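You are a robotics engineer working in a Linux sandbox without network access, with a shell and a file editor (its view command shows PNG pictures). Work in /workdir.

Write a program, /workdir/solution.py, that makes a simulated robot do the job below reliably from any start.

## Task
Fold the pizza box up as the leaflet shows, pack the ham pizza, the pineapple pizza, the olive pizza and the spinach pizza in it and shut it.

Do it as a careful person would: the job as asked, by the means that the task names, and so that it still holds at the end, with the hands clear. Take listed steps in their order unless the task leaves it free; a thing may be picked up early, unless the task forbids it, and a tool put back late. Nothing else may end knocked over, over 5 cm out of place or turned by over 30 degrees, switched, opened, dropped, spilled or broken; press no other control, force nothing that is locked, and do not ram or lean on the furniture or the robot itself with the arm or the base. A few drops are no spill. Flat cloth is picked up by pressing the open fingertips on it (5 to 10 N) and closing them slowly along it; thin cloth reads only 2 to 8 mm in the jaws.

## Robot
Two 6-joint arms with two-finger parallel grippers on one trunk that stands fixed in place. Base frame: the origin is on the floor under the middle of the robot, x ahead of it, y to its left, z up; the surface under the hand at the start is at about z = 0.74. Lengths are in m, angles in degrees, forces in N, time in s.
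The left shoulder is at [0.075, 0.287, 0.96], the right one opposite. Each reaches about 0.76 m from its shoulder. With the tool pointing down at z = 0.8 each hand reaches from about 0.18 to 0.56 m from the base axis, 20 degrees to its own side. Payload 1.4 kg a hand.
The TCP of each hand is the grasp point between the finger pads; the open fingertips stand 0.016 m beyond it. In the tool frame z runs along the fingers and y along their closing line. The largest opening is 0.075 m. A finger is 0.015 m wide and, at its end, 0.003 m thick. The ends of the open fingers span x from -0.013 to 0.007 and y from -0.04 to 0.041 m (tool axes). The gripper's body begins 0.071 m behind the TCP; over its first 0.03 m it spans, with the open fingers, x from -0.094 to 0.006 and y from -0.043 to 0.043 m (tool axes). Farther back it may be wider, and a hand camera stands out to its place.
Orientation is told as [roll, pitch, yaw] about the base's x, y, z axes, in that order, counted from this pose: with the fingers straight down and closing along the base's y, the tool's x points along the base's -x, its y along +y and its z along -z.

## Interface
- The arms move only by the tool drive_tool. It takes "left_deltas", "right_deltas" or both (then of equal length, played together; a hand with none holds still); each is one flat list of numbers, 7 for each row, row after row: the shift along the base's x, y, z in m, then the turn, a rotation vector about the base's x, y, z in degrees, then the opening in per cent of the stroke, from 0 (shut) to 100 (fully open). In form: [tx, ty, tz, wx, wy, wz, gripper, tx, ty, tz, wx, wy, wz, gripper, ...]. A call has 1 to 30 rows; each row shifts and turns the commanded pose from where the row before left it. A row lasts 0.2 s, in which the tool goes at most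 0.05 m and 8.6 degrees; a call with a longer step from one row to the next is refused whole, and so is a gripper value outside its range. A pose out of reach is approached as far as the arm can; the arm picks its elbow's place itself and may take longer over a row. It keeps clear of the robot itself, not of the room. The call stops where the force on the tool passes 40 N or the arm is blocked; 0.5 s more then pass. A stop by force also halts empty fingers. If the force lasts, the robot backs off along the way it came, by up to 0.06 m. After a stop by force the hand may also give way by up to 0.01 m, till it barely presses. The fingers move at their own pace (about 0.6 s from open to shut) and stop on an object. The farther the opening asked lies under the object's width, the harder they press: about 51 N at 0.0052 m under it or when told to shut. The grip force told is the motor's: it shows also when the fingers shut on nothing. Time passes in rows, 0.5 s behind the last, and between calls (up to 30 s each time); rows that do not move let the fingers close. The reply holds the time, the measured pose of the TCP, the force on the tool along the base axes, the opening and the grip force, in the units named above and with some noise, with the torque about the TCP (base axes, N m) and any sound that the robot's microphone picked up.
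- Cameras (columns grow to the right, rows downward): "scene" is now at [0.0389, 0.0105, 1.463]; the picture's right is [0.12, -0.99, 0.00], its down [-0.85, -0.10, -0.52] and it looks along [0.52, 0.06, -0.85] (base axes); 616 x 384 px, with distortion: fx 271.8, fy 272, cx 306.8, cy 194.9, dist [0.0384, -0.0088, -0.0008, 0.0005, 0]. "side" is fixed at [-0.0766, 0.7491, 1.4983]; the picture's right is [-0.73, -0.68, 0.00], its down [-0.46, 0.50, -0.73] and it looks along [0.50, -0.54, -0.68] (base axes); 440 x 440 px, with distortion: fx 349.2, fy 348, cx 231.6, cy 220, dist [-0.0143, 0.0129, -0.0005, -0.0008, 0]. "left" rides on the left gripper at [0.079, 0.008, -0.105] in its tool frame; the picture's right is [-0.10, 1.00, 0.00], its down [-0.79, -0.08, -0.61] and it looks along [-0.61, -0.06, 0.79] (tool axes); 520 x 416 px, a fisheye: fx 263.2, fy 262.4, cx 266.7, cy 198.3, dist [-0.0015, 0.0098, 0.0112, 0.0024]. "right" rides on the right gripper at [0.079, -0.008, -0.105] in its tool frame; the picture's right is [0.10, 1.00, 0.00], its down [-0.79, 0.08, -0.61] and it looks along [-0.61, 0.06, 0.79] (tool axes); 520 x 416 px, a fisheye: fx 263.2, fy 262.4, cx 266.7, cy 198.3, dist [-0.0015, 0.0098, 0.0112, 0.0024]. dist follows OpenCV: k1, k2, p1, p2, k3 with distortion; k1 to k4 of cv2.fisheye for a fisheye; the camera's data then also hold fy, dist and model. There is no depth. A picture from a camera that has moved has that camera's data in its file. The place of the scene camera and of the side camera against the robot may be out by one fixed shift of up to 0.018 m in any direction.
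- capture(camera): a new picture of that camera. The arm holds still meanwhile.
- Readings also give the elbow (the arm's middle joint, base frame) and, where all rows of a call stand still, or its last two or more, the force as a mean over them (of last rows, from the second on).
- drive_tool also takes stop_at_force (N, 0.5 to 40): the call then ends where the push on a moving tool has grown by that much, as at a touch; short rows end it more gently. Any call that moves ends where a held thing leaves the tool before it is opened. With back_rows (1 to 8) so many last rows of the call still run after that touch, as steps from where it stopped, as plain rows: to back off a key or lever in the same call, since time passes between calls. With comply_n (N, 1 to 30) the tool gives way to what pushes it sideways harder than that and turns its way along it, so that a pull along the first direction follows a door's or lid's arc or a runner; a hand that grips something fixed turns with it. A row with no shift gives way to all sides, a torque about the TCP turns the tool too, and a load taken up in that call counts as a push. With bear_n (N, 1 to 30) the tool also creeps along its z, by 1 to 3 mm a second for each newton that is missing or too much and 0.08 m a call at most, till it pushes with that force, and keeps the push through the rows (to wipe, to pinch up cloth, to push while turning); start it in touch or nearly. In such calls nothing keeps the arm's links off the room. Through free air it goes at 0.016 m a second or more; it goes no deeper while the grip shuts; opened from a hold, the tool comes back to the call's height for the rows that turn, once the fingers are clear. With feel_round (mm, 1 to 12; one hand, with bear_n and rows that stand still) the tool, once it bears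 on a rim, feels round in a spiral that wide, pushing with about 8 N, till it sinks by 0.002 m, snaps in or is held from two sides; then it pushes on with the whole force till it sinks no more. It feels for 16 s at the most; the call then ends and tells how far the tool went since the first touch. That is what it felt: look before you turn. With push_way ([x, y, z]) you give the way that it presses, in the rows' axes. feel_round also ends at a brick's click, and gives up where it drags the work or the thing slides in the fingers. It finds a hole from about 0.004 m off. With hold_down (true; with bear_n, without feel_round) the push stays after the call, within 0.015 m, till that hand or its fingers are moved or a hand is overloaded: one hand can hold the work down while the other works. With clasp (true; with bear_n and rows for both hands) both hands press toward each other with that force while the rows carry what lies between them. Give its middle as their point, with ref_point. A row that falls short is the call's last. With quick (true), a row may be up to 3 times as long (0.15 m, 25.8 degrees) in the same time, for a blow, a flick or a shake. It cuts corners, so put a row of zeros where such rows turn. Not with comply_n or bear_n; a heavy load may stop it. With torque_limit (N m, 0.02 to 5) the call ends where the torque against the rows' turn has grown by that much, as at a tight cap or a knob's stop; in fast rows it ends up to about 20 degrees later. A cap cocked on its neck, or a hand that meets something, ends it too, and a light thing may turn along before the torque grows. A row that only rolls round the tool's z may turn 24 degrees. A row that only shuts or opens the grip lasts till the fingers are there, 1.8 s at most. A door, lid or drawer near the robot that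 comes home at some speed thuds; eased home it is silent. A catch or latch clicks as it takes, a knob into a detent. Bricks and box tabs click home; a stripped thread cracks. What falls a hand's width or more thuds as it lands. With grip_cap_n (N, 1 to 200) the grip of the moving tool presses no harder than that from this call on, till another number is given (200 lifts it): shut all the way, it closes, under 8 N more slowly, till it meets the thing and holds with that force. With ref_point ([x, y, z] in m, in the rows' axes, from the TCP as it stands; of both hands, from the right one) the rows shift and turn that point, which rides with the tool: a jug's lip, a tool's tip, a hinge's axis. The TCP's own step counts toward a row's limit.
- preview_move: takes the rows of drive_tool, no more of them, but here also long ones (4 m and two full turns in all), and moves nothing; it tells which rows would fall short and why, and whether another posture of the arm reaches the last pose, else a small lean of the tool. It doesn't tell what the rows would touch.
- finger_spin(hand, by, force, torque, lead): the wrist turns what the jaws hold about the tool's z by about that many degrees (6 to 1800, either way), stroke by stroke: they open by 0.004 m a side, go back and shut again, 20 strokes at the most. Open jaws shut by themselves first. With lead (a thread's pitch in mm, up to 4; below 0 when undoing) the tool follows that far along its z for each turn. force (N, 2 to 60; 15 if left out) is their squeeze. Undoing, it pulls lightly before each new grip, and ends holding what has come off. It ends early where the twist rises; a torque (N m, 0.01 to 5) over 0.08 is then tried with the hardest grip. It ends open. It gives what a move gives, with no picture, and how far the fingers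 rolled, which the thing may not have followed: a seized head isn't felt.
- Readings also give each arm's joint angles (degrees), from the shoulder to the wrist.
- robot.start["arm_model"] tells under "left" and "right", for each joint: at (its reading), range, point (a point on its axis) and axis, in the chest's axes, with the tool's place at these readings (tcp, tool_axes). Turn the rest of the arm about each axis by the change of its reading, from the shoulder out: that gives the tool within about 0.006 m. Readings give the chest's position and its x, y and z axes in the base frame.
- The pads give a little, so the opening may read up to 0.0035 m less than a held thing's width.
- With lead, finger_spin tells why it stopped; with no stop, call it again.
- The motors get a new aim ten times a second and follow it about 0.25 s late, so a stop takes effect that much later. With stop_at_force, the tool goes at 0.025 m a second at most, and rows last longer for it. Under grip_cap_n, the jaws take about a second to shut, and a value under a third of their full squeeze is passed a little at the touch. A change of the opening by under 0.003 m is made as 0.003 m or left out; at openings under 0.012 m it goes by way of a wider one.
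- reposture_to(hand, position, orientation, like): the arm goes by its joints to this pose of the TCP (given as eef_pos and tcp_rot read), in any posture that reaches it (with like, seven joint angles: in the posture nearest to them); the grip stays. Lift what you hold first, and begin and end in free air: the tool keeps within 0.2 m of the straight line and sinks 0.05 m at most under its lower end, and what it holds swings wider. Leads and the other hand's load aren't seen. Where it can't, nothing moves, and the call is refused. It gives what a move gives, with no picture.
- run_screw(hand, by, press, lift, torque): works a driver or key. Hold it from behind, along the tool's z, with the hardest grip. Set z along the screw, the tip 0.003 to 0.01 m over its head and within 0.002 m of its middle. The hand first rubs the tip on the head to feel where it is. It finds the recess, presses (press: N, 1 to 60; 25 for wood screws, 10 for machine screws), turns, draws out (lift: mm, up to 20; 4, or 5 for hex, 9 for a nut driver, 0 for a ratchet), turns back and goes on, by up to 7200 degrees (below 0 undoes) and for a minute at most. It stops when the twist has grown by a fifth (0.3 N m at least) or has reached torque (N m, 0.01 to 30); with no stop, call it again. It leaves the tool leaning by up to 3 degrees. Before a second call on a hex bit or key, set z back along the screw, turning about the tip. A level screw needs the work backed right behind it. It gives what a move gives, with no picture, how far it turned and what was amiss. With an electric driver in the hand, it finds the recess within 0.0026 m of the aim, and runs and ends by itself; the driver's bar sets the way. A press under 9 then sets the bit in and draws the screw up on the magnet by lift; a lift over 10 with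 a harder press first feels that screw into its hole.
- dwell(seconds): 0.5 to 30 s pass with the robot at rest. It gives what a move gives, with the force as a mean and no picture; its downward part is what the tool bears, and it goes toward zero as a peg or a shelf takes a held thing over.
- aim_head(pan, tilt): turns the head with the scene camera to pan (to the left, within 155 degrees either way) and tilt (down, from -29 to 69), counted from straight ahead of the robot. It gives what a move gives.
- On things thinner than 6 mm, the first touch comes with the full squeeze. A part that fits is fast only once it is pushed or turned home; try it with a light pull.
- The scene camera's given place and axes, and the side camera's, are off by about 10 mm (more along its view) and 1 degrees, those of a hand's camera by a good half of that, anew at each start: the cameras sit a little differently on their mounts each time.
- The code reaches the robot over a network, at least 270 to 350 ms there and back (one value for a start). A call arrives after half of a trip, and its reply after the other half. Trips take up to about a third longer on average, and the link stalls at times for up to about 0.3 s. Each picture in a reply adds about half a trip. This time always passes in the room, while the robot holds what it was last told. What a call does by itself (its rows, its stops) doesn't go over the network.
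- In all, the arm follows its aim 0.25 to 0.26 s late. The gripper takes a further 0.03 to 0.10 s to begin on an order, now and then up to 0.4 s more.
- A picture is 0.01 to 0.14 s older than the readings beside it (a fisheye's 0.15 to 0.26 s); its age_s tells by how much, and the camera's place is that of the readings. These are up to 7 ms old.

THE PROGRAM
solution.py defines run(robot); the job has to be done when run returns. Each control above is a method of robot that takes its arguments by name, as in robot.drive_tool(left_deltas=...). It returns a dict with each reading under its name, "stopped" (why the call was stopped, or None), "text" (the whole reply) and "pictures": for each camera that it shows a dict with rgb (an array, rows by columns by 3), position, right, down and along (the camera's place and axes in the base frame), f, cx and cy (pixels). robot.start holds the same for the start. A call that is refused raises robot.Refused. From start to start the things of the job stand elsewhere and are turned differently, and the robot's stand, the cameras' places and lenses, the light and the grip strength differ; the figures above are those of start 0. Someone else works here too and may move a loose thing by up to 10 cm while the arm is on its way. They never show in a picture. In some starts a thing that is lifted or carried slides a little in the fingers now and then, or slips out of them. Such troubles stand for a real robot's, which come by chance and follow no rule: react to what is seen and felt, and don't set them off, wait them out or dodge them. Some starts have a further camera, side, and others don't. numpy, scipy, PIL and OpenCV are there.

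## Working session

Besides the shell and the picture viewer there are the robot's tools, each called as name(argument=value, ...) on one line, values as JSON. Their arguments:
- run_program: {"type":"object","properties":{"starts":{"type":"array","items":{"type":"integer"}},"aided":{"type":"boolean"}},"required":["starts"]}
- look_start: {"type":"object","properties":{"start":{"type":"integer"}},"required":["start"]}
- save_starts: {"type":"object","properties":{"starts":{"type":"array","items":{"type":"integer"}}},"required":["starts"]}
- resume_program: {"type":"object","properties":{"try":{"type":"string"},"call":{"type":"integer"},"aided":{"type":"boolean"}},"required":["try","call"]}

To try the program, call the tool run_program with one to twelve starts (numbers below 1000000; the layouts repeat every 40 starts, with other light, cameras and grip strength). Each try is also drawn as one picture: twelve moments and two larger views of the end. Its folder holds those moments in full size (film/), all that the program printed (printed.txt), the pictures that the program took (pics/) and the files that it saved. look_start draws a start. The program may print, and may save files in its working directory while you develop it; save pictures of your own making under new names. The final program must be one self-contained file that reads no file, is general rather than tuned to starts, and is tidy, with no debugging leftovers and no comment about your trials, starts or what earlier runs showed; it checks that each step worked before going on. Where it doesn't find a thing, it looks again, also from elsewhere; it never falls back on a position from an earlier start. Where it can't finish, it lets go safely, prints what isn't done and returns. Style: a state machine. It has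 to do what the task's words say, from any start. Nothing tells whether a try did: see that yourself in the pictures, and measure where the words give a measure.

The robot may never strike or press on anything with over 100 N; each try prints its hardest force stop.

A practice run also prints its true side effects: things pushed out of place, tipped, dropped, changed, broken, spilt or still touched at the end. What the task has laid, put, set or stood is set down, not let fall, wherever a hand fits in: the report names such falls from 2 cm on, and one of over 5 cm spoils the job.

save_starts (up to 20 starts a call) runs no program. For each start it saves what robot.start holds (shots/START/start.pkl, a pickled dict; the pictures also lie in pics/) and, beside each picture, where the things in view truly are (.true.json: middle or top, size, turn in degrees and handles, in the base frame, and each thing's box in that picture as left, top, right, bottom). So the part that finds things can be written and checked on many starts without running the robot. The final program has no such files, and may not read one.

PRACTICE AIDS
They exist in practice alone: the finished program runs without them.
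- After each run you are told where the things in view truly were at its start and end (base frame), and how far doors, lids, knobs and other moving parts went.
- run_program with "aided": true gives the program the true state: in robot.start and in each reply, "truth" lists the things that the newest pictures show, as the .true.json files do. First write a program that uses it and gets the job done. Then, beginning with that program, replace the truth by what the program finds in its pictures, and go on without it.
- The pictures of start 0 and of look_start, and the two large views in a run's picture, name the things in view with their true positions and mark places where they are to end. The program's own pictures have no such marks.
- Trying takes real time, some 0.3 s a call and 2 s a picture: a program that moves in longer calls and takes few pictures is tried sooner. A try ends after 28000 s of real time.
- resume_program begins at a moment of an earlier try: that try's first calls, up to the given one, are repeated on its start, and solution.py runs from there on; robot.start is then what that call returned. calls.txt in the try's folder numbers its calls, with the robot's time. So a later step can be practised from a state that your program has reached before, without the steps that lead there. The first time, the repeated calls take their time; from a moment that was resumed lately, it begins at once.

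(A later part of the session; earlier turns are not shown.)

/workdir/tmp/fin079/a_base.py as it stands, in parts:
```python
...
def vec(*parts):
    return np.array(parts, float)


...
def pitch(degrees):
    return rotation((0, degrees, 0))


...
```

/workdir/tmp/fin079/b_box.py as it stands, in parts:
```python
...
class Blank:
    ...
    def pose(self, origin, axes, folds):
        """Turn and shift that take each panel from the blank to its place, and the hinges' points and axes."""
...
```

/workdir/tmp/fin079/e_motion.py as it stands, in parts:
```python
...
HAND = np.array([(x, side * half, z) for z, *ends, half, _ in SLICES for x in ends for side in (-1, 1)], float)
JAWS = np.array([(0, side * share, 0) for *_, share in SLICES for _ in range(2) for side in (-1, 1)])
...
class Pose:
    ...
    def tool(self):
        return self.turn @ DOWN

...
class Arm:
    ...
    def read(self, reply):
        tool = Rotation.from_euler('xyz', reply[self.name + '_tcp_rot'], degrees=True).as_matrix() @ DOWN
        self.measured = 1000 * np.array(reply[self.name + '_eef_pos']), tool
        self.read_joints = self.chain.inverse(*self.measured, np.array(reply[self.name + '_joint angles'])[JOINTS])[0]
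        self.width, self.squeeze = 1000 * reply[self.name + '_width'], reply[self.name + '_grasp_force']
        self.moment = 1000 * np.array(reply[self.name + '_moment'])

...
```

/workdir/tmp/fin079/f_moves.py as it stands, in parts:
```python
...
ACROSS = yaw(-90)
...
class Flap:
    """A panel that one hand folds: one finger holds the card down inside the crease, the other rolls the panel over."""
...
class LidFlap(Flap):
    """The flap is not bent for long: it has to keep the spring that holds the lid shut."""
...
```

```bash
cd /workdir; cat fin/g_worker.py
```

```text
# ---------------------------------------------------------------- acting, looking and planning

ENOUGH, PLENTY, BRINK = 8.0, 20.0, 178.0
PLACINGS = np.array(list(product(range(200, 461, 20), range(0, 321, 20), range(-30, 41, 10))), float)
CAMERA_VIEWS = {
    'left': [((40, 30, 150), ACROSS @ pitch(8)), ((20, 0, 115), yaw(-45)), ((0, 0, 115), lean((0, -1), 30)), ((90, 0, 120), pitch(-10)),
             ((0, -20, 120), yaw(75) @ pitch(-5)), ((0, 0, 115), lean((0, 1), 30)), ((90, 0, 115), pitch(-25) @ ACROSS),
             ((-20, 0, 120), ACROSS @ pitch(-12)), ((0, -50, 130), pitch(-10))],
    'right': [((0, -70, 150), yaw(90) @ pitch(-5)), ((0, -50, 115), yaw(55) @ pitch(-15)), ((10, -50, 115), lean((0, -1), 25) @ pitch(-5)),
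              ((-30, -60, 120), lean((0, -1), 25) @ yaw(125)), ((40, -80, 130), yaw(35) @ pitch(-24)), ((30, -30, 120), yaw(80) @ pitch(-25))]}


class Setback(Exception):
    """A step has failed; the hands are to be freed before it is tried again."""


def table_frames(placings):
    return np.c_[placings[:, :2], np.full(len(placings), TABLE)], Rotation.from_rotvec(np.outer(placings[:, 2], UP), degrees=True).as_matrix()


class Worker:
    """The robot with what it knows of the table."""

    def __init__(self, robot):
        self.robot, self.belief = robot, Belief()
        self.arms = {name: Arm(name, robot.start, self.belief) for name in HANDS}
        self.left, self.right = self.arms.values()
        self.things, self.rigid, self.clicks = {}, {}, 0

    def other(self, arm):
        return self.right if arm is self.left else self.left

    def send(self, arm, rows, cap):
        """One call of drive_tool; gives what stopped it, and how far it fell short."""
        reply = self.robot.drive_tool(**{arm.name + '_deltas': rows.ravel().tolist()}, grip_cap_n=float(cap))
        for each in self.arms.values():
            each.read(reply)
        self.clicks += sum(line.count('click') for line in reply['text'].splitlines() if line.startswith('heard'))
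        return reply['stopped'], [1000 * float(short) for short in re.findall(r'short by ([\d.]+) m', reply['text'])]

    def drive(self, arm, aims, cap):
        """A stop slackens both arms, falling short only one; the move goes on if no harm was done."""
        rows, owners = arm.rows(aims)
        for first in range(0, len(rows), 30):
            stop, short = self.send(arm, rows[first:first + 30], cap)
            for each in self.arms.values() if stop else [arm] * bool(short):
                each.sent = each.measured
            if stop and 'held thing' not in stop:
                raise Setback(stop)
            if max(short, default=0) > 8:
                raise Setback(f'the {arm.name} hand falls short')
            if stop:
                self.hold_on(self.other(arm))
                row = min(first + int(re.search(r'row (\d+)', stop)[1]), len(rows))
                return self.drive(arm, aims[owners[row - 1]:], cap)
            if short and len(rows) > first + 30:
                return self.drive(arm, aims[owners[first + 30]:], cap)

    def do(self, arm, poses, frame=None):
        """Go straight from pose to pose."""
        frame = frame or self.belief.frame()
        for cap, group in groupby(poses, lambda pose: pose.cap):
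            self.drive(arm, [aim for pose in group for aim in arm.toward(pose.within(frame))], cap)

    def bear(self, arm, pose):
        """A move against the work; where it is stopped, it is made again with less force."""
        for share in (1, 0.8, 0.6):
            try:
                return self.do(arm, [pose.but(push=share * pose.push)])
            except Setback:
                arm.want, arm.trim = arm.want.but(push=np.zeros(3)), np.zeros(6)
                self.hold_on(self.other(arm))
        raise Setback(f'the {arm.name} hand meets something hard')

    def hold_on(self, arm):
        if arm.want.push.any():
            self.drive(arm, [arm.last_aim], arm.want.cap)

    def lag(self, arm):
        """How far a hand is from where it should be, in the box frame."""
        return (arm.place() - arm.want.place) @ self.belief.frame()[1]

    def travel(self, arm, pose, frame=None):
        """Go through the air to a pose."""
        helper = self.other(arm)
        body = block(helper.chain.forward(helper.joints)[:2], (-94, -45, -215), (104, 45, -60))
        solids = [*self.things.values(), body, block(ON_TABLE, (-999, -999, -999), (999, 999, 0)), *self.box_solids() * bool(self.things)]
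        self.drive(arm, arm.route(pose.within(frame or self.belief.frame()), solids), pose.cap)

    def perform(self, arm, poses, frame=None):
        """Travel to the first pose, take out the arm's lag at the second, and go on through the others."""
        self.travel(arm, poses[0], frame)
        self.do(arm, [poses[1].but(hold=max(poses[1].hold, 0.4))], frame)
        arm.correct()
        self.do(arm, poses[2:], frame)

    def let_go(self, arm):
        """Stop pushing and draw the hand back along its fingers."""
        self.do(arm, [arm.want.free(0), arm.want.free(95 * arm.want.turn[:, 2])], IN_ROOM)

    def park(self, arm):
        rest = Pose(vec(240, 460 * arm.side, 240), gap=OPEN)
        if np.linalg.norm(arm.place() - rest.within(ON_TABLE).place) > 50:
            self.travel(arm, rest.but(hold=0.2), ON_TABLE)
            arm.realign()

    def picture(self, arm=None, view=None, frame=None):
        """A picture from a hand at rest or from the head, with its camera put where it is believed to be."""
        name = arm.name if arm else 'scene'
        if view:
            self.travel(arm, view.but(hold=0.2), frame)
        if arm:
            self.drive(arm, [arm.last_aim], arm.want.cap)
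        picture = Picture(name, self.robot.capture(camera=name)['pictures'][name], arm)
        self.belief.place(picture)
        if arm:
            picture.shade_fingers(picture.project(picture.tips))
        return picture

    def study(self, pictures, sought=None, moved=4, sure=0.7):
        """Fit the box to pictures, trying some angles for the sought panels; tells whether the pictures bear a fit out."""
        fits = []
        self.belief.loosen(FOLDS, [1.5 if abs(self.belief[panel]) > 8 and panel not in self.rigid else 0.3 for panel in NAMES[1:]])
        for doubt in (moved, 22):
            wider = deepcopy(self.belief)
            wider.loosen(BOX, (doubt, doubt, doubt / 3))
            fits.append(wider.interpret(pictures, sought or {}))
            if fits[0].sureness() > (0.9 if moved else 0.7):
                break
        fit = max(fits, key=Fit.merit)
        if fit.sureness() < sure:
            return None
        self.belief.state, self.belief.spread = fit.state, fit.spread
        return fit

    def look(self, arm, views, panel=None, angles=ANY_ANGLE, moved=4):
        """Find the box anew and measure a panel's angle, from other places if the first don't show it."""
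        for shift, angles in ((0, angles), (vec(20, -15 * arm.side, 35), ANY_ANGLE)):
            pictures = [self.picture(arm, view.moved(shift)) for view in views]
            if self.study(pictures, panel and {panel: angles}, moved):
                for picture in pictures:
                    self.belief.place(picture)
                return pictures
        raise Setback(f'the {panel or "box"} is not where it should be')

    def calibrate(self, arm):
        """Learn the arm's offsets and its camera's mount from views of the box."""
        views = [Pose(vec(*place), turn, OPEN) for place, turn in CAMERA_VIEWS[arm.name]]
        rooms = [min(self.room({arm.name: [view]})[0], 25) for view in views]
        pictures = [self.picture(arm, views[k]) for k in sorted(np.argsort(np.negative(rooms), kind='stable')[:len(views) * 2 // 3])]
        self.belief.sight_fingertips(pictures)
        if sum(self.study([picture], moved=0) is None for picture in pictures) > 1:
            raise Setback(f'the {arm.name} camera does not show the box')

    def box_solids(self, panels=NAMES):
        turns, shifts, _, _ = BLANK.pose(np.zeros(3), np.eye(3), self.belief.state[FOLDS])
        shapes = [BLANK.outlines[k] @ turns[k].T + shifts[k] for k in map(NAMES.index, panels)]
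        return [block(self.belief.frame(), corners.min(0) - 99 * UP, corners.max(0)) for corners in shapes]

    def room(self, needs, placings=None, solids=()):
        """The room that the arms have for their poses, with the box where it is or at other placings."""
        frames = table_frames(self.belief.state[None, BOX] if placings is None else placings)
        rooms = [self.arms[hand].room_for(poses, frames, [*self.things.values(), *solids]) for hand, poses in needs.items()]
        return np.min([*rooms, frames[0][:, 0] - BRINK], 0)

    def box_room(self, placings):
        turns, shifts, _, _ = BLANK.pose(np.zeros(3), np.eye(3), self.belief.state[FOLDS])
        points = turned(turns[BLANK.panel], BLANK.points[:, 3]) + shifts[BLANK.panel]
        origins, axes = table_frames(placings)
        return clearance(origins[:, None] + points @ np.swapaxes(axes, 1, 2), self.things.values())

    def best_placing(self, ways, later):
        """Where to take the box for the most room now and at the next steps: the room, the placing and the grip for it."""
        here = self.belief.state[BOX]
        free = np.min([self.box_room(here + share * (PLACINGS - here)) + slack for share, slack in ((0.25, 14), (0.5, 10), (0.75, 5), (1, 0))], 0)
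        chosen = free >= min(np.percentile(free, 98), 0)
        placings, free = PLACINGS[chosen], free[chosen]
        grips, lid = handles(self.belief), self.box_solids(('lid', 'left wing', 'flap')) * bool(self.belief['back wall'] > 10)
        holds = [np.minimum(self.room({'left': [grip]}, placings), self.room({'left': [grip]}, solids=lid)) + 6 for grip in grips]
        now, *then = (np.max([self.room(way.needs(), placings) for way in step], 0) for step in (ways, *later))
        room = np.min([now, free + 6, np.max(holds, 0)], 0)
        scores = np.minimum(room, PLENTY) + 2 * np.minimum(room - ENOUGH, 0) - np.abs(placings - here) @ (0.01, 0.01, 0.06)
        k = np.argmax(scores + sum(0.6 * np.clip(each, 0, 14) for each in then))
        return room[k], placings[k], grips[np.argmax(np.minimum(holds, 35)[:, k])]

    def arrange(self, ways, later=()):
        """The way to do a step that leaves the arms room; the box is moved first where none does."""
        room = max(self.room(way.needs())[0] for way in ways)
        if room < ENOUGH and self.belief['left side'] > 60:
            better, placing, grip = self.best_placing(ways, later)
            if better > room + 4:
                self.carry(placing, grip)
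        return max(ways, key=lambda way: min(self.room(way.needs())[0], PLENTY))

    def carry(self, placing, grip):
        """Slide the box to another place."""
        view = grip.free(vec(0, -30, 85), gap=OPEN)
        self.park(self.right)
        self.look(self.left, [view])
        self.perform(self.left, [grip.free(55 * UP, gap=40), grip.free(0, gap=40), grip])
        self.do(self.left, [grip.but(hold=0.4), grip.free(0, gap=26), grip.free(65 * UP, gap=26)], table_frame(*placing))
        self.belief.reset(BOX, placing, 0)
        self.look(self.left, [view], moved=10)
```

```bash
cd /workdir; cat fin/e_motion.py; sed -n '/^class Belief/,$p' fin/c_vision.py
```

```text
# ---------------------------------------------------------------- poses and the room for them

FULL_GRIP, PIZZA_GRIP = 200, 2.5
MOST_TWIST, MOST_SLUMP = 21.0, 8.0  # an arm whose tool or shoulder stays much farther off its command counts as blocked
TIP, PADS, PALM_EDGE = (-1, 16), (-1, 12), (-90, -71)
IN_ROOM, ON_TABLE = (np.zeros(3), np.eye(3)), table_frame(0, 0, 0)

# Slices through the hand and its camera: z, least and greatest x, half width, share of the opening added to it.
SLICES = [(16, -6, 5, 3, 0.5), (-2, -20, 6, 8, 0.5), (-20, -36, 6, 16, 0.5), (-38, -50, 6, 22, 0.5), (-55, -66, 6, 27, 0.5),
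          (-72, -94, 6, 27, 0.5), (-72, -94, 6, 43, 0), (-101, -94, 6, 45, 0), (-135, -76, -12, 30, 0),
          (-175, -76, -12, 30, 0), (-215, -76, -12, 30, 0), (-96, 68, 104, 20, 0), (-125, 60, 104, 20, 0)]
HAND = np.array([(x, side * half, z) for z, *ends, half, _ in SLICES for x in ends for side in (-1, 1)], float)
JAWS = np.array([(0, side * share, 0) for *_, share in SLICES for _ in range(2) for side in (-1, 1)])


@dataclass
class Pose:
    """Where a spot of the hand is to be, how the tool is turned from straight down, and what it does there."""
    place: np.ndarray
    turn: np.ndarray = field(default_factory=lambda: np.eye(3))
    gap: float = 0.0
    finger: float = 0.0  # the spot lies on the finger at -1 or 1, or between them
    push: np.ndarray = field(default_factory=lambda: np.zeros(3))
    spot: tuple = TIP
    speed: float = 150.0
    grip: float = None  # the opening that the jaws are told, where the gap is what they should meet
    cap: float = FULL_GRIP
    hold: float = 0.0  # seconds

    @property
    def tool(self):
        return self.turn @ DOWN

    @property
    def point(self):
        return vec(self.spot[0], self.finger * self.gap / 2, self.spot[1])

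    @property
    def opening(self):
        return self.gap if self.grip is None else self.grip

    def but(self, **changes):
        return replace(self, **changes)

    def moved(self, shift, **changes):
        return self.but(place=self.place + shift, **changes)

    def free(self, shift, **changes):
        """The same pose, shifted, with nothing pressed or held."""
        return self.moved(shift, **{'push': np.zeros(3), 'speed': 150.0, 'grip': None, 'cap': FULL_GRIP, 'hold': 0.0, **changes})

    def within(self, frame):
        origin, axes = frame
        return self.but(place=origin + axes @ self.place, turn=axes @ self.turn, push=axes @ self.push)


def block(frame, low, high):
    """A solid, as the normals and offsets of its faces."""
    origin, axes = frame
    normals = np.r_[axes.T, -axes.T]
    return normals, np.r_[high, np.negative(low)] + normals @ origin


def disc(foot):
    """A pizza as a solid."""
    normals = np.array([(cos(bearing), sin(bearing), 0) for bearing in range(0, 360, 30)] + [UP])
    return normals, normals @ foot + np.where(normals[:, 2], PIZZA_TOP, PIZZA_RADIUS)


def clearance(points, solids):
    """How far the nearest of some points is from the nearest solid."""
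    return np.min([(points @ normals.T - offsets).max(-1).min(-1) for normals, offsets in solids], 0)


STAND = [block(ON_TABLE, (-999, -999, -999), (165, 999, 108)), *(block(ON_TABLE, (-999, y - 90, 0), (155, y + 90, 310)) for y in (-287, 287))]


class Arm:
    """Turns wanted poses into rows, allowing for the joints' offsets, friction and give."""

    def __init__(self, name, start, belief):
        self.name, self.belief, self.side = name, belief, 1 if name == 'left' else -1
        self.chain = Chain(start['arm_model'][name], np.array(start['chest position']))
        self.limits = self.chain.limits + [(1, 1, 21, 1, 1, 1), (-1,) * 6]
        self.read(start)
        self.sent = self.measured
        self.relax()

    def read(self, reply):
        tool = Rotation.from_euler('xyz', reply[self.name + '_tcp_rot'], degrees=True).as_matrix() @ DOWN
        self.measured = 1000 * np.array(reply[self.name + '_eef_pos']), tool
        self.read_joints = self.chain.inverse(*self.measured, np.array(reply[self.name + '_joint angles'])[JOINTS])[0]
        self.width, self.squeeze = 1000 * reply[self.name + '_width'], reply[self.name + '_grasp_force']
        self.moment = 1000 * np.array(reply[self.name + '_moment'])

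    def relax(self):
        """Take the pose that the arm is in as the wanted one."""
        self.wanted, (self.lead, self.trim, self.given) = self.read_joints, np.zeros((3, 6))
        place, tool, _ = self.chain.forward(self.joints, Pose(UP).point)
        self.want, self.last_aim = Pose(place, tool @ DOWN, self.width), (*self.sent, self.width)

    @property
    def offset(self):
        return self.belief.state[OFFSET[self.name]]

    @property
    def joints(self):
        return self.read_joints + self.offset

    def place(self, **changes):
        """Where the wanted pose's spot is."""
        return self.chain.forward(self.joints, self.want.but(gap=self.width, **changes).point)[0]

    def solve(self, places, tools, points, guess=None):
        """The joint readings for poses, within the joints' ranges, and by how much they miss."""
        joints, miss = self.chain.inverse(places, tools, guess if guess is None else guess + self.offset, points, self.limits + self.offset)
        return joints - self.offset, miss

    def give(self, readings, points, pushes):
        """How much farther the joints have to be sent to exert a force, and what share of the most that is."""
        rates = self.chain.forward(readings + self.offset, points)[2]
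        give = turned(np.swapaxes(rates[..., :3, :], -1, -2), pushes) / STIFFNESS
        strain = np.maximum(np.linalg.norm(turned(rates[..., 3:, :], give), axis=-1) / MOST_TWIST, np.abs(give[..., 1]) / MOST_SLUMP)
        return give / np.maximum(strain, 1)[..., None], strain

    def room(self, readings, gaps, solids, give=0):
        """The least of the hand's distances from the solids and the stand, and of the joints' from their stops."""
        hand = HAND + np.asarray(gaps)[..., None, None] * JAWS
        (place, tool, _), (aim, aim_tool, _) = self.chain.forward(readings + self.offset), self.chain.forward(readings + give)
        stops = np.min([bound for joints in (readings, readings + give) for bound in (joints - self.limits[0], self.limits[1] - joints)], (0, -1))
        return np.min([clearance(place[..., None, :] + hand @ np.swapaxes(tool, -1, -2), solids),
                       clearance(aim[..., None, :] + hand @ np.swapaxes(aim_tool, -1, -2), STAND),
                       3 * stops, 140 - np.linalg.norm(aim - self.chain.forward(readings)[0], axis=-1)], 0)

    def room_for(self, poses, frames, solids):
        """The room that the tightest of some poses leaves, in each of many frames."""
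        origins, axes = (part[:, None] for part in frames)
        places, tools, points, pushes, gaps = (np.array([getattr(pose, name) for pose in poses]) for name in ('place', 'tool', 'point', 'push', 'gap'))
        readings, miss = self.solve(origins + turned(axes, places), axes @ tools, points)
        give, strain = self.give(readings, points, turned(axes, pushes))
        return (np.minimum(self.room(readings, gaps, solids, give), 44 - 32 * strain) - miss).min(1)

    def aim(self, readings, gap, give=0):
        """Each joint is led by its friction the way that it moves or, at rest, the way that it presses."""
        readings = readings + self.trim
        self.lead = np.clip(self.lead + (readings - self.wanted) / 0.15 + give - self.given, -1, 1)
        self.wanted, self.given = readings, give
        self.last_aim = *self.chain.forward(np.clip(readings + SAG + FRICTION * self.lead + give, *self.limits))[:2], gap
        return self.last_aim

    def toward(self, goal):
        """Aims, one for each row, that take the wanted pose straight to a goal; a grip comes first, in a row that waits for it."""
        old, self.want = self.want, goal
        aims = [] if goal.grip in (None, old.grip) else [(*self.last_aim[:2], goal.grip)]
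        if old.cap < FULL_GRIP <= goal.cap:
            old = old.but(gap=self.width)
        twist = turn_of(goal.turn @ old.turn.T)
        count = 1 + int(max(np.linalg.norm(goal.place - old.place) / (0.2 * goal.speed), np.linalg.norm(twist) / (4 if goal.push.any() else 7),
                            np.linalg.norm(goal.push - old.push) / 5, abs(goal.gap - old.gap) / 20))
        for share in np.arange(1, count + 1) / count:
            place, point, push, gap = ((1 - share) * getattr(old, name) + share * getattr(goal, name) for name in ('place', 'point', 'push', 'gap'))
            readings = self.solve(place, rotation(share * twist) @ old.tool, point, self.wanted)[0]
            aims.append(self.aim(readings, goal.but(gap=gap).opening, self.give(readings, point, push)[0]))
        return aims + aims[-1:] * round(goal.hold / 0.2)

    def route(self, goal, solids):
        """Aims that take the hand over or round the solids to a goal, by the joints."""
        home, best = vec(300, 170 * self.side), None
        heights, pulls = np.array([(height, pull) for height in (0, 110, 150, 200, 250) for pull in (0, 0.6)]).T
        stations = [np.tile(self.wanted, (len(heights), 1))]
        for pose, share in ((self.want, 0), (self.want, 1), (goal, 1), (goal, 0)):
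            places = np.c_[pose.place[:2] + share * pulls[:, None] * (home - pose.place[:2]), np.maximum(pose.place[2], TABLE + heights)]
            stations.append(self.solve(places, np.tile(pose.tool, (len(places), 1, 1)), pose.point)[0])
        stations.append(np.tile(self.solve(goal.place, goal.tool, goal.point)[0], (len(heights), 1)))
        for way in np.swapaxes(stations, 0, 1):
            places, _, _ = self.chain.forward(way)
            times = np.maximum(np.linalg.norm(np.diff(places, axis=0), axis=1) / (0.28 * goal.speed), np.abs(np.diff(way, axis=0)).max(1) / 7)
            path = np.concatenate([np.linspace(a, b, int(time + 1.9))[1:] for a, b, time in zip(way, way[1:], times)] + [way[-1:]])
            cost = len(path) + np.sum(np.maximum(30 - self.room(path, np.full(len(path), goal.gap), solids), 0) ** 2) / 40
            if best is None or cost < best[0]:
                best = cost, path
        self.want, self.trim = goal, np.zeros(6)
        aims = [self.aim(readings, goal.opening) for readings in best[1]]
        return aims + aims[-1:] * round(goal.hold / 0.2)

    def correct(self, limit=1.5):
        """Send the joints on by what they lag behind, up to some degrees in all."""
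        wanted = self.solve(self.want.place, self.want.tool, self.want.point, self.wanted)[0]
        self.trim = np.clip(self.trim + wanted - self.read_joints, -limit, limit)

    def realign(self):
        """In free air the arm follows its commands, so a wide gap means that count of them has been lost."""
        expected = self.chain.forward(self.read_joints + SAG + FRICTION * self.lead)[:2]
        if np.linalg.norm(expected[0] - self.sent[0]) > 14:
            self.sent = expected

    def rows(self, aims):
        """Rows for drive_tool, and the aim that each of them serves."""
        rows, owners = [], []
        for k, (place, tool, gap) in enumerate(aims):
            shift, twist = place - self.sent[0], turn_of(tool @ self.sent[1].T)
            count = 1 + int(max(np.linalg.norm(shift) / 49, np.linalg.norm(twist) / 8.5))
            rows += [[*shift / count / 1000, *twist / count, np.clip(100 * gap / OPEN, 0, 100)]] * count
            owners += [k] * count
            self.sent = place, tool
        return np.array(rows), owners
class Belief:
    """Kalman filter over the box's place and folds, the cameras' mounts and the offsets of the joints."""

    def __init__(self):
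        self.state, self.spread = np.zeros(len(DOUBT)), np.diag(DOUBT ** 2)

    def __getitem__(self, panel):
        return self.state[fold_of(panel)]

    def frame(self, state=None):
        return table_frame(*(self.state if state is None else state)[BOX])

    def reset(self, entries, values, doubt):
        self.state[entries] = values
        self.spread[entries], self.spread[:, entries] = 0, 0
        self.spread[entries, entries] = np.square(doubt)

    def expect(self, panel, angle, doubt):
        self.reset([fold_of(panel)], angle, doubt)

    def loosen(self, entries, doubt):
        self.spread[entries, entries] += np.square(doubt)

    def place(self, picture, state=None):
        """Put the camera where the state has it; gives, for each entry, the turn and shift of the view."""
        state = self.state if state is None else state
        turns, shifts = np.zeros((len(state), 3)), np.zeros((len(state), 3))
        mount, tcp, tool = MOUNT[picture.name], np.zeros(3), np.eye(3)
        if picture.arm:
            offset = OFFSET[picture.name]
            tcp, tool, rates = picture.arm.chain.forward(picture.joints + state[offset])
            tcp, tool = tcp + state[SHAKE[:3]], rotation(state[SHAKE[3:]]) @ tool
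            turns[offset], turns[SHAKE[3:]] = rates[3:].T * DEGREE, np.eye(3) * DEGREE
            shifts[offset], shifts[SHAKE[:3]] = rates[:3].T, np.eye(3)
            shifts -= np.cross(turns, tcp)
        picture.eye = tcp + tool @ (picture.mount[0] + state[mount[:3]])
        picture.axes = tool @ rotation(state[mount[3:]]) @ picture.mount[1]
        turns[mount[3:]] = tool.T * DEGREE
        shifts[mount] = np.r_[tool.T, -np.cross(turns[mount[3:]], picture.eye)]
        picture.tips = tcp + FINGERTIPS @ tool.T
        return -turns, -shifts

    def correct(self, rows, misses, noise):
        gain = np.linalg.solve(rows @ self.spread @ rows.T + noise ** 2 * np.eye(len(rows)), rows @ self.spread).T
        self.state = self.state + gain @ misses
        self.spread = self.spread - gain @ rows @ self.spread

    def sight_fingertips(self, pictures):
        """Learn how a hand's camera sits from where its pictures show the open fingertips."""
        picture, mount = pictures[0], MOUNT[pictures[0].name]
        self.place(picture)
        guesses = picture.project(picture.tips)
        seen = [fingertip(pictures, guess) for guess in guesses]
        if any(tip is None for tip in seen) or np.linalg.norm(np.diff(seen - guesses, axis=0)) > 30:
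            return False
        turns, shifts = self.place(picture)
        rows = np.zeros((2, 2, len(self.state)))
        for row, tip, rates in zip(rows, picture.tips, picture.rates(picture.tips)):
            row[:, mount] = rates @ (shifts[mount] + np.cross(turns[mount], tip)).T
        self.correct(rows.reshape(4, -1), np.ravel(seen - guesses), 0.7)
        return True

    def measure(self, picture, state, reach):
        """The marks that a state puts in view: how they move with the state, and the lines beside them."""
        turns, shifts = self.place(picture, state)
        origin, axes = self.frame(state)
        panel_turns, panel_shifts, pivots, hinges = BLANK.pose(origin, axes, state[FOLDS])
        turns[BOX[2]], turns[FOLDS] = UP * DEGREE, hinges * DEGREE
        shifts[BOX], shifts[FOLDS] = [(1, 0, 0), (0, 1, 0), np.cross(origin, UP) * DEGREE], np.cross(pivots, hinges) * DEGREE
        points, across, seen, on_wood, faint = BLANK.marks(panel_turns, panel_shifts, picture.eye)
        if picture.arm:
            picture.shade_fingers(picture.project(picture.tips))
        pixels = picture.project(points)
        rise = (PLATFORM[1] - points[..., 2]) / (picture.eye[2] - points[..., 2])
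        seen &= (picture.sample(picture.clear, pixels) > 0.99) & (points[..., 0] + np.clip(rise, 0, 1) * (picture.eye[0] - points[..., 0]) > PLATFORM[0])
        along = pixels[:, -1] - pixels[:, 0]
        length = np.linalg.norm(along, axis=1) * seen.mean(1)
        use = (seen.sum(1) >= 4) & (length > 4)
        if use.sum() < 6:
            return None
        points, pixels, seen, length, along, panel = points[use], pixels[use], seen[use], length[use], unit(along[use]), BLANK.panel[use]
        middles = (points * seen[..., None]).sum(1) / seen.sum(1)[:, None]
        normals = along[:, ::-1] * (1, -1)
        pulls = np.einsum('mi,mij->mj', normals, picture.rates(middles))
        outward = np.where((pulls * across[use]).sum(1) < 0, -1, 1)[:, None]
        normals, pulls = normals * outward, pulls * outward
        rows = pulls @ shifts.T + np.cross(middles, pulls) @ turns.T
        rows[:, FOLDS] *= BLANK.carries[panel, 1:]
        scale = np.linalg.norm(pulls, axis=1)
        offsets, strengths, clutter = picture.lines(pixels, normals, seen, scale, on_wood[use], faint[use], reach)
        apart = picture.project(middles) - picture.project(middles)[:, None]
        twins = (np.abs((apart * normals[:, None]).sum(2)) < 3) & (np.abs((apart * along[:, None]).sum(2)) < 0.6 * length[:, None]) & (np.abs(along @ along.T) > 0.9)
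        weights = np.minimum(length / 14, 1) / np.maximum(twins.sum(1), 1)
        return panel, rows, offsets, strengths, np.hypot(0.5, 0.8 * scale), weights, clutter

    def fit(self, picture):
        """Take up the state that explains a picture best; gives the score and the marks found and sought."""
        state, reach = self.state, 8
        marks = self.measure(picture, state, reach)
        if marks:
            reach = int(np.clip(2.2 * np.sqrt(np.percentile(((marks[1] @ self.spread) * marks[1]).sum(1), 90)), 8, 36))
        for reach in ([reach] if reach < 12 else [reach, 8]) + [8]:
            marks = self.measure(picture, state, reach)
            if not marks:
                return 0.0, np.zeros(len(NAMES)), np.zeros(len(NAMES))
            panel, rows, offsets, strengths, noise, weights, clutter = marks
            odds = strengths / (0.3 * clutter[:, None] + 0.04)
            score, change, spread = match(rows, offsets, odds, noise, weights, self.state - state, self.spread)
            state = state + change
        self.state, self.spread = state, (spread + spread.T) / 2
        self.reset(SHAKE, 0, DOUBT[SHAKE])
        hits = (strengths * (np.abs(offsets - (rows @ change)[:, None]) < 2 * noise[:, None])).max(1)
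        return score, *(np.bincount(panel, each, len(NAMES)) for each in (weights * np.minimum(hits / 0.3, 1), weights))

    def explain(self, pictures, guesses):
        """What would follow from pictures if some panels stood near certain angles."""
        trial = deepcopy(self)
        for panel, angle in guesses.items():
            trial.loosen(FOLDS[BLANK.carries[1:, NAMES.index(panel)]], 5)
            trial.expect(panel, angle, 5)
        score, found, sought = map(sum, zip(*map(trial.fit, pictures)))
        return Fit(next(iter(guesses), 'floor'), trial.state, trial.spread, score, found, sought)

    def interpret(self, pictures, sought):
        """The best fit among some angles for the sought panels; another panel that is not seen in its place is sought too."""
        def best(choices):
            return max((self.explain(pictures, dict(zip(choices, angles))) for angles in product(*choices.values())), key=Fit.merit)

        fit = best(sought)
        excess = {name: np.dot(fit.tally(name), (-2, 1)) for name in NAMES[1:]}
        stray = max(excess, key=excess.get)
        if stray not in sought and excess[stray] > 2.5 and fit.share() > 0.5:
            other = best({stray: [angle for angle in ANY_ANGLE if abs(angle - self[stray]) < 60], **{panel: [fit.state[fold_of(panel)]] for panel in sought}})
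            if other.share(stray) > 0.8 and other.tally(stray)[0] > 3 and other.share() > fit.share():
                return replace(other, panel=fit.panel)
        return fit
```

```bash
cd /workdir; cat src/dev3.py; cat build.sh; sed -n '/^class Fit/,/^class Belief/p' fin/c_vision.py
```

```text
# ================================================================ DEV ONLY
import pickle, glob, time, traceback
np.set_printoptions(precision=1, suppress=True, linewidth=200)
TN = {'left lid wing': 'left wing', 'right lid wing': 'right wing', 'lid flap': 'flap'}
AB = {n: {'lid': 'lid', 'flap': 'flap'}.get(n, ''.join(w[0] for w in n.split())) for n in NAMES}
fi = lambda v: ' '.join('%d' % round(x) for x in v)

class Tap:
    def __init__(s, robot, job): s.r, s.job, s.n, s.start, s.Refused = robot, job, 0, robot.start, robot.Refused
    def __getattr__(s, name):
        def call(**k):
            s.n += 1; r = getattr(s.r, name)(**k); s.job.see(r); return r
        return call

class Dev(Job):
    def __init__(s, robot):
        s.joints = []; s.T, s.shown, s.f, s.cks, s.looks, s.clock = {}, None, open('dev.txt', 'w'), [], [], 0
        tap = Tap(robot, s); ck = None
        if 'arm_model' not in robot.start or robot.start['clock'] > 0:
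            st = robot.start; key = np.r_[st['clock'] * 20, st['left_joint angles'], st['right_joint angles']]
            all_ = [c for f in sorted(glob.glob('/workdir/runs/*/ck.pkl')) for c in pickle.load(open(f, 'rb'))]
            ck = min(all_, key=lambda c: np.abs(c['key'] - key).sum()); print('resume', ck['state'], ck['n'], np.abs(ck['key'] - key).sum().round(1))
            tap.start = {**ck['start'], **{k: v for k, v in st.items() if k != 'arm_model'}}; tap.n = ck['n']
        super().__init__(tap)
        s.start = {k: v for k, v in tap.start.items() if k != 'pictures'}
        if ck:
            s.belief.state, s.belief.spread = ck['belief']; s.T = ck['T']; s.state = State[ck['state']]
            s.__dict__.update(ck['job'])
            for h, a in s.arms.items():
                a.__dict__.update(ck['arms'][h]); a.want = Pose(**a.want)
        s.see(robot.start)
    def see(s, r):
        for t in r.get('truth', []) or []:
            n = t['name'].replace('pizza box ', ''); s.T[TN.get(n, n)] = t
        if 'left_eef_pos' in r: s.last = r; s.clock = r['clock']
    def truth(s):
        t = s.T.get('pizza box')
        if not t: return s.belief.state[:17].copy()
        return np.r_[1000 * np.array(t['centre'][:2]), (t['yaw'] + 270) % 360 - 180, [s.T[n]['now'] if n in s.T else 0 for n in NAMES[1:]]]
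    def log(s, *a): s.f.write(' '.join(map(str, (s.robot.n, *a))) + '\n'); s.f.flush()
    def angtxt(s, v, old=None): return ' '.join('%s=%d' % (AB[n], round(a)) for k, (n, a) in enumerate(zip(NAMES[1:], v[3:])) if abs(a - (0 if old is None else old[3 + k])) > 1.6)
    def send(s, arm, rows, cap):
        n = s.clicks; stop, short = super().send(arm, rows, cap)
        s.extra = (stop[:90] if stop else '') + ' CLICK' * (s.clicks - n) + (' '.join(l[-110:] for l in s.last['text'].splitlines() if 'short by' in l))
        if s.extra: s.log('!!', s.extra)
        return stop, short
    def stroke(s, flap, angle, misses):
        s.log('STROKE', flap.panel, round(angle), '%ds' % s.clock); return super().stroke(flap, angle, misses)
    def show(s, tag, arm):
        tr = s.truth(); o, A = table_frame(*tr[:3]); r = s.last; h = arm.name
        if s.shown is None: s.shown = np.zeros(17)
        ch = s.angtxt(tr, s.shown); box = fi(tr[:3]) if np.abs(tr[:3] - s.shown[:3]).max() > 1.5 else ''
        m = np.abs(tr - s.shown) > 1.6; m[:3] = bool(box); s.shown[m] = tr[m]
        s.log(tag, '%s[%s] e[%s] F[%s] w%.0f/%.0f |' % (h[0].upper(), fi((arm.place() - o) @ A), fi((arm.place() - arm.want.place) @ A), fi(-np.array(r[h + '_wrist_force']) @ A), arm.width, r[h + '_grasp_force']), box, ch)
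    def do(s, arm, poses, frame=None):
        frame = frame or s.belief.frame()
        for _, g in groupby(poses, lambda p: p.cap):
            g = list(g); cut = [k + 1 for k, p in enumerate(g[:-1]) if p.hold >= SPLIT]
            for a, b in zip([0] + cut, cut + [len(g)]):
                super().do(arm, g[a:b], frame); s.show('do', arm)
    def travel(s, arm, pose, frame=None):
        super().travel(arm, pose, frame); s.show('go', arm)
    def picture(s, arm=None, view=None, frame=None):
        p = super().picture(arm, view, frame); p.n = s.robot.n; p.truth = s.truth(); return p
    def study(s, pictures, sought=None, moved=4, sure=0.7):
        picture = pictures[-1]; panel = next(iter(sought or [None])); angles = sought[panel] if panel else ()
        s.looks.append(dict(pics=[dict(n=p.n, cam=p.name, joints=p.joints) for p in pictures], n=picture.n, belief=(s.belief.state.copy(), s.belief.spread.copy()), panel=panel, angles=list(angles), sought={k: list(v) for k, v in (sought or {}).items()}, rigid=s.rigid, moved=moved, truth=picture.truth))
        t = time.process_time(); fit = super().study(pictures, sought, moved, sure); t = time.process_time() - t
        e = s.belief.state[:17] - picture.truth
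        s.log('SEE', picture.n, picture.name, panel or '', 'FAIL' if not fit else 'sh %.2f' % fit.share() + (' %.2f a=%s' % (fit.share(panel), '/'.join('%d' % s.belief[p] for p in sought)) if panel else ''), 'err', e[:3], ' '.join('%s%+d' % (AB[n], round(x)) for n, x in zip(NAMES[1:], e[3:]) if abs(x) > 3), '%.1fs' % t)
        return fit
    def level(s, flap, roll):
        r = super().level(flap, roll); s.log('LEVEL %.1f %.2f' % (r, 0.5 - s.left.moment @ s.belief.frame()[1] @ np.cross(UP, flap.out) / (flap.force * s.left.width))); return r
    def drive(s, arm, aims, cap):
        super().drive(arm, aims, cap)
        s.joints.append(dict(n=s.robot.n, h=arm.name, wanted=arm.wanted.copy(), trim=arm.trim.copy(), lead=arm.lead.copy(), read=arm.read_joints.copy(), sent=arm.chain.inverse(*arm.sent, arm.wanted)[0], push=arm.want.push.copy(), z=arm.want.place[2] - TABLE, rows=len(aims)))
    def calibrate(s, arm):
        super().calibrate(arm); s.log('offset', arm.name, arm.offset, s.belief.state[MOUNT[arm.name]])
    def checkpoint(s):
        s.robot.dwell(seconds=0.5); r = s.last
        s.cks.append(dict(key=np.r_[r['clock'] * 20, r['left_joint angles'], r['right_joint angles']], n=s.robot.n, state=s.state.name, start=s.start, T=dict(s.T),
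            belief=(s.belief.state.copy(), s.belief.spread.copy()), job={k: pickle.loads(pickle.dumps(getattr(s, k))) for k in KEEP},
            arms={h: {**{k: np.copy(getattr(a, k)) for k in ('wanted', 'lead', 'trim', 'given')}, 'sent': a.sent, 'last_aim': getattr(a, 'last_aim', None), 'want': dict(a.want.__dict__)} for h, a in s.arms.items()}))
        s.save(); s.log('CHECKPOINT', s.state.name)
    def save(s):
        pickle.dump(s.joints, open('joints.pkl', 'wb')); pickle.dump(s.cks, open('ck.pkl', 'wb')); pickle.dump((s.start, s.looks), open('looks.pkl', 'wb'))
    def arrange(s, ways, later=()):
        s.checkpoint(); w = super().arrange(ways, later)
        s.log('ARRANGE', type(w).__name__, getattr(w, 'panel', ''), [w is x for x in ways].index(True), 'room %d' % s.room(w.needs())[0]); return w
    def carry(s, placing, grip):
        s.log('CARRY', placing, grip.place); super().carry(placing, grip)
    def step(s):
        old = s.state
        try: super().step()
        except Exception:
            tb = traceback.format_exc(); print('CRASH'); s.log('CRASH', tb); s.setbacks[s.state] += 1; s.free_hands()
        tr = s.truth()
        if old is not s.state:
            line = '%s %ds [%s] %s' % (old.name, s.clock, fi(tr[:3]), s.angtxt(tr, getattr(s, 'told', None))); s.told = tr; s.log('==', line)
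        if s.setbacks[s.state] >= MAX_SETBACKS and SKIP and s.state.name != STOP_AFTER:
            s.log('SKIP', s.state.name); s.belief.reset(np.arange(17), tr, [6, 6, 2] + [2] * 14); s.state = list(State)[list(State).index(s.state) + 1]
        if old.name == STOP_AFTER and old is not s.state or s.setbacks[s.state] >= MAX_SETBACKS or s.clock > CLOCK_CAP:
            s.checkpoint(); raise SystemExit
    def free_hands(s):
        s.log('SETBACK', s.angtxt(s.truth())); super().free_hands()

def run(robot):
    job = Dev(robot); globals()['print'] = lambda *a, **k: job.log('PRINT', *a)
    try:
        job.run()
    except SystemExit:
        pass
    finally:
        job.save()
SKIP, CLOCK_CAP = False, 2700
KEEP = ('things', 'board', 'packed', 'folded', 'rigid', 'clicks')
#!/bin/bash
# build.sh STOP_AFTER MAX_SETBACKS SPLIT   (no arguments: the final program)
cd /workdir; cat fin/[a-h]_*.py > solution.py
if [ -n "$1" ]; then cat src/dev3.py >> solution.py; echo "STOP_AFTER, MAX_SETBACKS, SPLIT = '$1', ${2:-2}, ${3:-5}" >> solution.py; [ -f exp3.py ] && cat exp3.py >> solution.py; fi
python3 -m py_compile solution.py && wc -l solution.py
class Fit:
    """What follows from pictures under a guess, with the marks found and sought on each panel."""
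    panel: str
    state: np.ndarray
    spread: np.ndarray
    score: float
    found: np.ndarray
    sought: np.ndarray

    def tally(self, panel):
        """The marks found and sought on a panel and on those that hang on it."""
        carried = BLANK.carries[:, NAMES.index(panel)]
        return self.found[carried].sum(), self.sought[carried].sum()

    def share(self, panel='floor'):
        found, sought = self.tally(panel)
        return found / max(sought, 2.0)

    def sureness(self):
        return min(self.share(), self.share(self.panel))

    def merit(self):
        found, sought = self.tally(self.panel)
        return self.score - 3 * (sought - found) + 30 * self.share(self.panel)


class Belief:
```

```bash
cd /workdir; for s in 61 65 69 59; do echo "-- $s"; awk '/== PACK/{f=1} f' runs/079_start$s/dev.txt | grep -v 'CHECKPOINT\| go ' | cut -c1-150 | sed -n '6,22p'; done
```

```text
-- 61
832 do L[28 92 27] e[-4 5 -1] F[-3 5 3] w2/25 | 340 107 20 
833 do L[40 82 99] e[7 -6 6] F[2 0 3] w26/0 |  
836 SEE 836 left  sh 0.87 err [-2.3 -2.2 -1.2] rw-4 0.4s
836 ARRANGE Lid  2 room 30
842 SEE 839 right back wall sh 0.93 0.92 a=36/0 err [-3.  -2.9 -1.2] rbe+3 rw+8 13.2s
844 do R[-60 -83 61] e[1 -3 2] F[0 2 -3] w0/39 |  
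845 do R[-62 -81 42] e[-2 -1 -2] F[-1 1 -12] w0/39 |  
847 do L[277 -5 111] e[-2 3 -1] F[13 -8 2] w75/0 |  
848 do L[-9 4 122] e[-6 6 -7] F[-4 5 -3] w75/1 | 338 107 20 lid=53 flap=72
849 do R[-52 -146 109] e[8 3 -2] F[1 -1 4] w0/39 |  
854 SEE 854 left lid sh 0.74 0.67 a=54 err [-2.5 -2.4 -0.6] rbe+3 bw+52 rw+3 1.6s
855 do L[-19 4 106] e[-2 5 -6] F[-2 4 -3] w75/2 |  lid=62
859 SEE 859 left lid sh 0.71 0.60 a=60 err [-0.4 -3.  -0.5] rbe+3 bw+55 flap-3 5.2s
860 do L[-31 4 64] e[0 6 -5] F[2 -6 -7] w53/0 |  lid=87 flap=98
862 do L[-11 5 48] e[5 0 -4] F[2 -2 -9] w75/0 | 325 95 22 lid=92 flap=88
863 do L[-47 2 239] e[1 -4 -6] F[0 -2 2] w75/0 |  
869 SEE 866 right back wall sh 0.87 0.80 a=91/89 err [-1.9 -0.9 -0.4] rbe+3 iw+5 bw+54 lid-3 rw+3 flap-10 23.2s
-- 65
938 do L[30 98 27] e[1 -1 -1] F[-4 5 4] w2/29 | 345 97 19 
939 do L[40 90 100] e[10 -9 7] F[1 0 3] w26/0 |  
942 SEE 942 left  sh 0.89 err [ 0.5  1.9 -0.1] rbe+5 flap+4 0.4s
942 ARRANGE Lid  2 room 0
948 SEE 945 right back wall sh 0.90 0.85 a=37/-1 err [-4.2  0.4  0.2] rbe+5 flap+6 27.3s
950 do R[-59 -80 59] e[-1 -1 0] F[-2 2 -2] w0/42 |  
951 do R[-60 -81 43] e[-1 -2 -1] F[-2 2 -13] w0/41 |  
953 do L[279 4 98] e[-2 1 -11] F[4 -1 0] w75/0 |  
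954 do L[-8 6 124] e[-3 4 -5] F[-4 5 -1] w75/0 |  lid=53
955 do R[-52 -143 110] e[6 2 -1] F[0 -1 3] w0/42 |  
960 SEE 960 left lid sh 0.67 0.55 a=45 err [-3.2 -0.4 -0.1] rbe+5 bw+59 lid-8 lw-8 flap+8 1.8s
961 do L[-18 5 106] e[-4 5 -6] F[-3 5 0] w75/0 | 343 97 19 lid=64
965 SEE 965 left lid sh 0.74 0.63 a=61 err [-1.5 -0.2  0.2] rbe+5 bw+54 lw-5 2.1s
966 do L[-30 6 68] e[0 5 -1] F[2 -5 -5] w53/0 |  lid=86 flap=93
968 do L[-10 4 49] e[4 -1 -3] F[1 -1 -7] w74/0 | 327 88 22 lid=93 flap=87
969 do L[-43 -2 239] e[5 -8 -6] F[0 -1 2] w74/0 |  
975 SEE 972 right back wall sh 0.88 0.87 a=89/91 err [-0.8  0.4  0.1] rbe+4 bw+52 lw-4 rw+3 flap-12 29.2s
-- 69
867 do L[16 107 26] e[1 -1 -2] F[-3 5 3] w2/26 | 360 37 28 
868 do L[23 96 97] e[9 -10 4] F[-1 -1 3] w26/0 |  
871 SEE 871 left  sh 0.93 err [-19.3   4.1   0.7] wt+8 iw-6 lw+4 0.2s
871 ARRANGE Lid  2 room 28
877 SEE 874 right back wall sh 0.93 0.90 a=39/-3 err [-17.5   1.7   1.2] wt+8 iw-6 lid-3 lw+5 flap+4 15.9s
879 do R[-68 -73 60] e[0 -1 1] F[0 1 -3] w0/36 |  
880 do R[-70 -73 42] e[-2 -1 -2] F[-1 2 -10] w0/36 |  
882 do L[269 12 102] e[-1 -3 -8] F[9 -6 3] w75/0 |  
883 do L[-13 12 131] e[1 3 2] F[-3 5 -1] w75/0 |  lid=48
884 do R[-59 -137 109] e[7 2 -2] F[0 0 3] w0/36 |  
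889 SEE 889 left lid sh 0.69 0.62 a=45 err [-19.6   7.9   1.4] wt+8 iw-5 bw+55 lid-3 lw+10 rw-7 2.1s
890 do L[-25 13 114] e[1 -2 1] F[-2 6 0] w75/0 |  lid=59
894 SEE 894 left lid sh 0.71 0.61 a=57 err [-17.3   1.6   0.5] wt+8 iw-5 bw+54 lw+12 rw-7 8.9s
895 !! stopped in row 5 (left hand): the held thing left the tool; the commanded pose is now the 
896 do L[-42 14 73] e[0 3 4] F[1 -2 -3] w53/1 | 358 37 29 lid=80 flap=102
898 do L[-38 15 51] e[0 3 -1] F[1 -3 -4] w75/0 | 354 33 29 lid=91 flap=90
899 do L[-71 4 248] e[5 -10 3] F[0 -7 3] w75/0 |  rs=89
-- 59
866 do L[272 -3 119] e[-3 5 -2] F[12 -6 3] w75/0 |  
867 do L[-5 3 120] e[-6 6 -9] F[-5 5 -2] w75/0 |  lid=54 rw=88
868 do R[-49 -148 110] e[6 2 -1] F[0 0 3] w0/44 |  
873 SEE 873 left lid FAIL err [ 3.2 -2.4 -0.7] rbe+4 wt+9 iw-7 bw+50 lid-50 lw+12 rw-7 flap-4 8.7s
874 do L[-38 1 237] e[2 -1 -8] F[0 -1 2] w75/0 | 340 107 23 
874 PRINT Setback in shutting the lid: the lid does not come along
874 SETBACK ls=89 rs=89 lfe=90 rfe=90 lbe=95 rbe=91 fw=90 wt=80 iw=99 bw=40 lid=54 lw=91 rw=88 flap=76
876 do R[-41 -252 198] e[7 2 -1] F[0 -1 2] w75/0 |  
880 SEE 880 scene  sh 0.71 err [23.2  5.3 -1.4] rbe+5 fw-46 wt+3 iw-15 bw+40 lid-26 lw+9 rw-7 flap-3 3.1s
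886 SEE 883 right back wall FAIL err [23.2  5.3 -1.4] rbe+5 fw-46 wt+3 iw-15 bw+40 lid-26 lw+9 rw-7 flap-3 39.0s
892 SEE 889 right back wall sh 0.89 0.79 a=39/29 err [ 3.4 -3.4 -0.7] rbe+4 wt+12 iw-10 lw+15 rw-4 flap+14 48.0s
893 ARRANGE Lid  0 room 23
899 SEE 896 right back wall sh 0.89 0.78 a=48/12 err [ 2.9 -3.  -0.6] rbe+5 wt+13 iw-11 bw+6 lid-15 lw+15 flap+14 24.6s
901 do R[-54 -83 58] e[0 0 -1] F[0 1 -3] w0/44 |  
902 do R[-56 -86 41] e[-2 -3 -3] F[-2 1 -11] w0/43 |  
904 do L[222 -1 158] e[-5 6 -7] F[8 -7 3] w75/0 |  
905 do L[-8 6 119] e[-8 10 -9] F[-4 6 -1] w75/0 |  lid=54
```

```bash
cd /workdir; cat > tmp/clr.py <<'EOF'
import sys; sys.path.insert(0,'/workdir')
src=''.join(open(f'/workdir/fin/{f}').read() for f in sorted(__import__('os').listdir('/workdir/fin')))
exec(src)
def pts(p):
    hand = HAND + p.gap*JAWS
    # add midpoints along slices
    h = p.place + (hand - p.point) @ p.tool.T
    return np.array([a+(b-a)*t for a in h[:44] for b in h[:44] for t in (0,.25,.5)]), h[44:]
for v in (0,20,28):
  for sl in (-15,0,-25):
    f=LidFlap('flap', vec(305, v, 0), vec(1, 0, 0), 40.5, ACROSS @ pitch(sl), 70, roll=43, force=20)
    out=[]
    for extra in (0,8):
        p=f.pose(31,-43-extra,46)
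        b,c=pts(p)
        low=b[b[:,2]<44]
        out.append('roll+%d: lowbody v %.0f..%.0f minz@v<-80 %.0f cam z %.0f v %.0f..%.0f'%(extra,low[:,1].min(),low[:,1].max(), b[b[:,1]<-80][:,2].min() if (b[:,1]<-80).any() else 999,c[:,2].min(),c[:,1].min(),c[:,1].max()))
    print(v,sl,' | '.join(out))
for u,sl in ((235,0),(200,0),(215,-12),(225,-20),(190,0)):
    f=Flap('right wing', vec(u, -90.5, 0), vec(0, -1, 0), 39.5, pitch(sl), 110, 11, deepest=38)
    b,c=pts(f.pose(38,-54,30)); low=b[b[:,2]<44]
    print(u,sl,'low u %.0f..%.0f'%(low[:,0].min(),low[:,0].max()),'cam z %.0f u %.0f..%.0f'%(c[:,2].min(),c[:,0].min(),c[:,0].max()))
EOF
python3 tmp/clr.py
```

```text
0 -15 roll+0: lowbody v -42..28 minz@v<-80 999 cam z 64 v 95..138 | roll+8: lowbody v -56..31 minz@v<-80 999 cam z 56 v 95..138
0 0 roll+0: lowbody v -82..7 minz@v<-80 44 cam z 87 v 61..105 | roll+8: lowbody v -93..7 minz@v<-80 33 cam z 76 v 61..105
0 -25 roll+0: lowbody v -28..44 minz@v<-80 999 cam z 47 v 110..155 | roll+8: lowbody v -36..51 minz@v<-80 999 cam z 41 v 110..155
20 -15 roll+0: lowbody v -22..48 minz@v<-80 999 cam z 64 v 115..158 | roll+8: lowbody v -36..51 minz@v<-80 999 cam z 56 v 115..158
20 0 roll+0: lowbody v -62..27 minz@v<-80 999 cam z 87 v 81..125 | roll+8: lowbody v -73..27 minz@v<-80 999 cam z 76 v 81..125
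20 -25 roll+0: lowbody v -8..64 minz@v<-80 999 cam z 47 v 130..175 | roll+8: lowbody v -16..71 minz@v<-80 999 cam z 41 v 130..175
28 -15 roll+0: lowbody v -14..56 minz@v<-80 999 cam z 64 v 123..166 | roll+8: lowbody v -28..59 minz@v<-80 999 cam z 56 v 123..166
28 0 roll+0: lowbody v -54..35 minz@v<-80 999 cam z 87 v 89..133 | roll+8: lowbody v -65..35 minz@v<-80 999 cam z 76 v 89..133
28 -25 roll+0: lowbody v -0..72 minz@v<-80 999 cam z 47 v 138..183 | roll+8: lowbody v -8..79 minz@v<-80 999 cam z 41 v 138..183
235 0 low u 228..328 cam z 65 u 130..174
200 0 low u 193..293 cam z 65 u 95..139
215 -12 low u 185..288 cam z 51 u 83..126
225 -20 low u 178..275 cam z 40 u 78..122
190 0 low u 183..283 cam z 65 u 85..129
```

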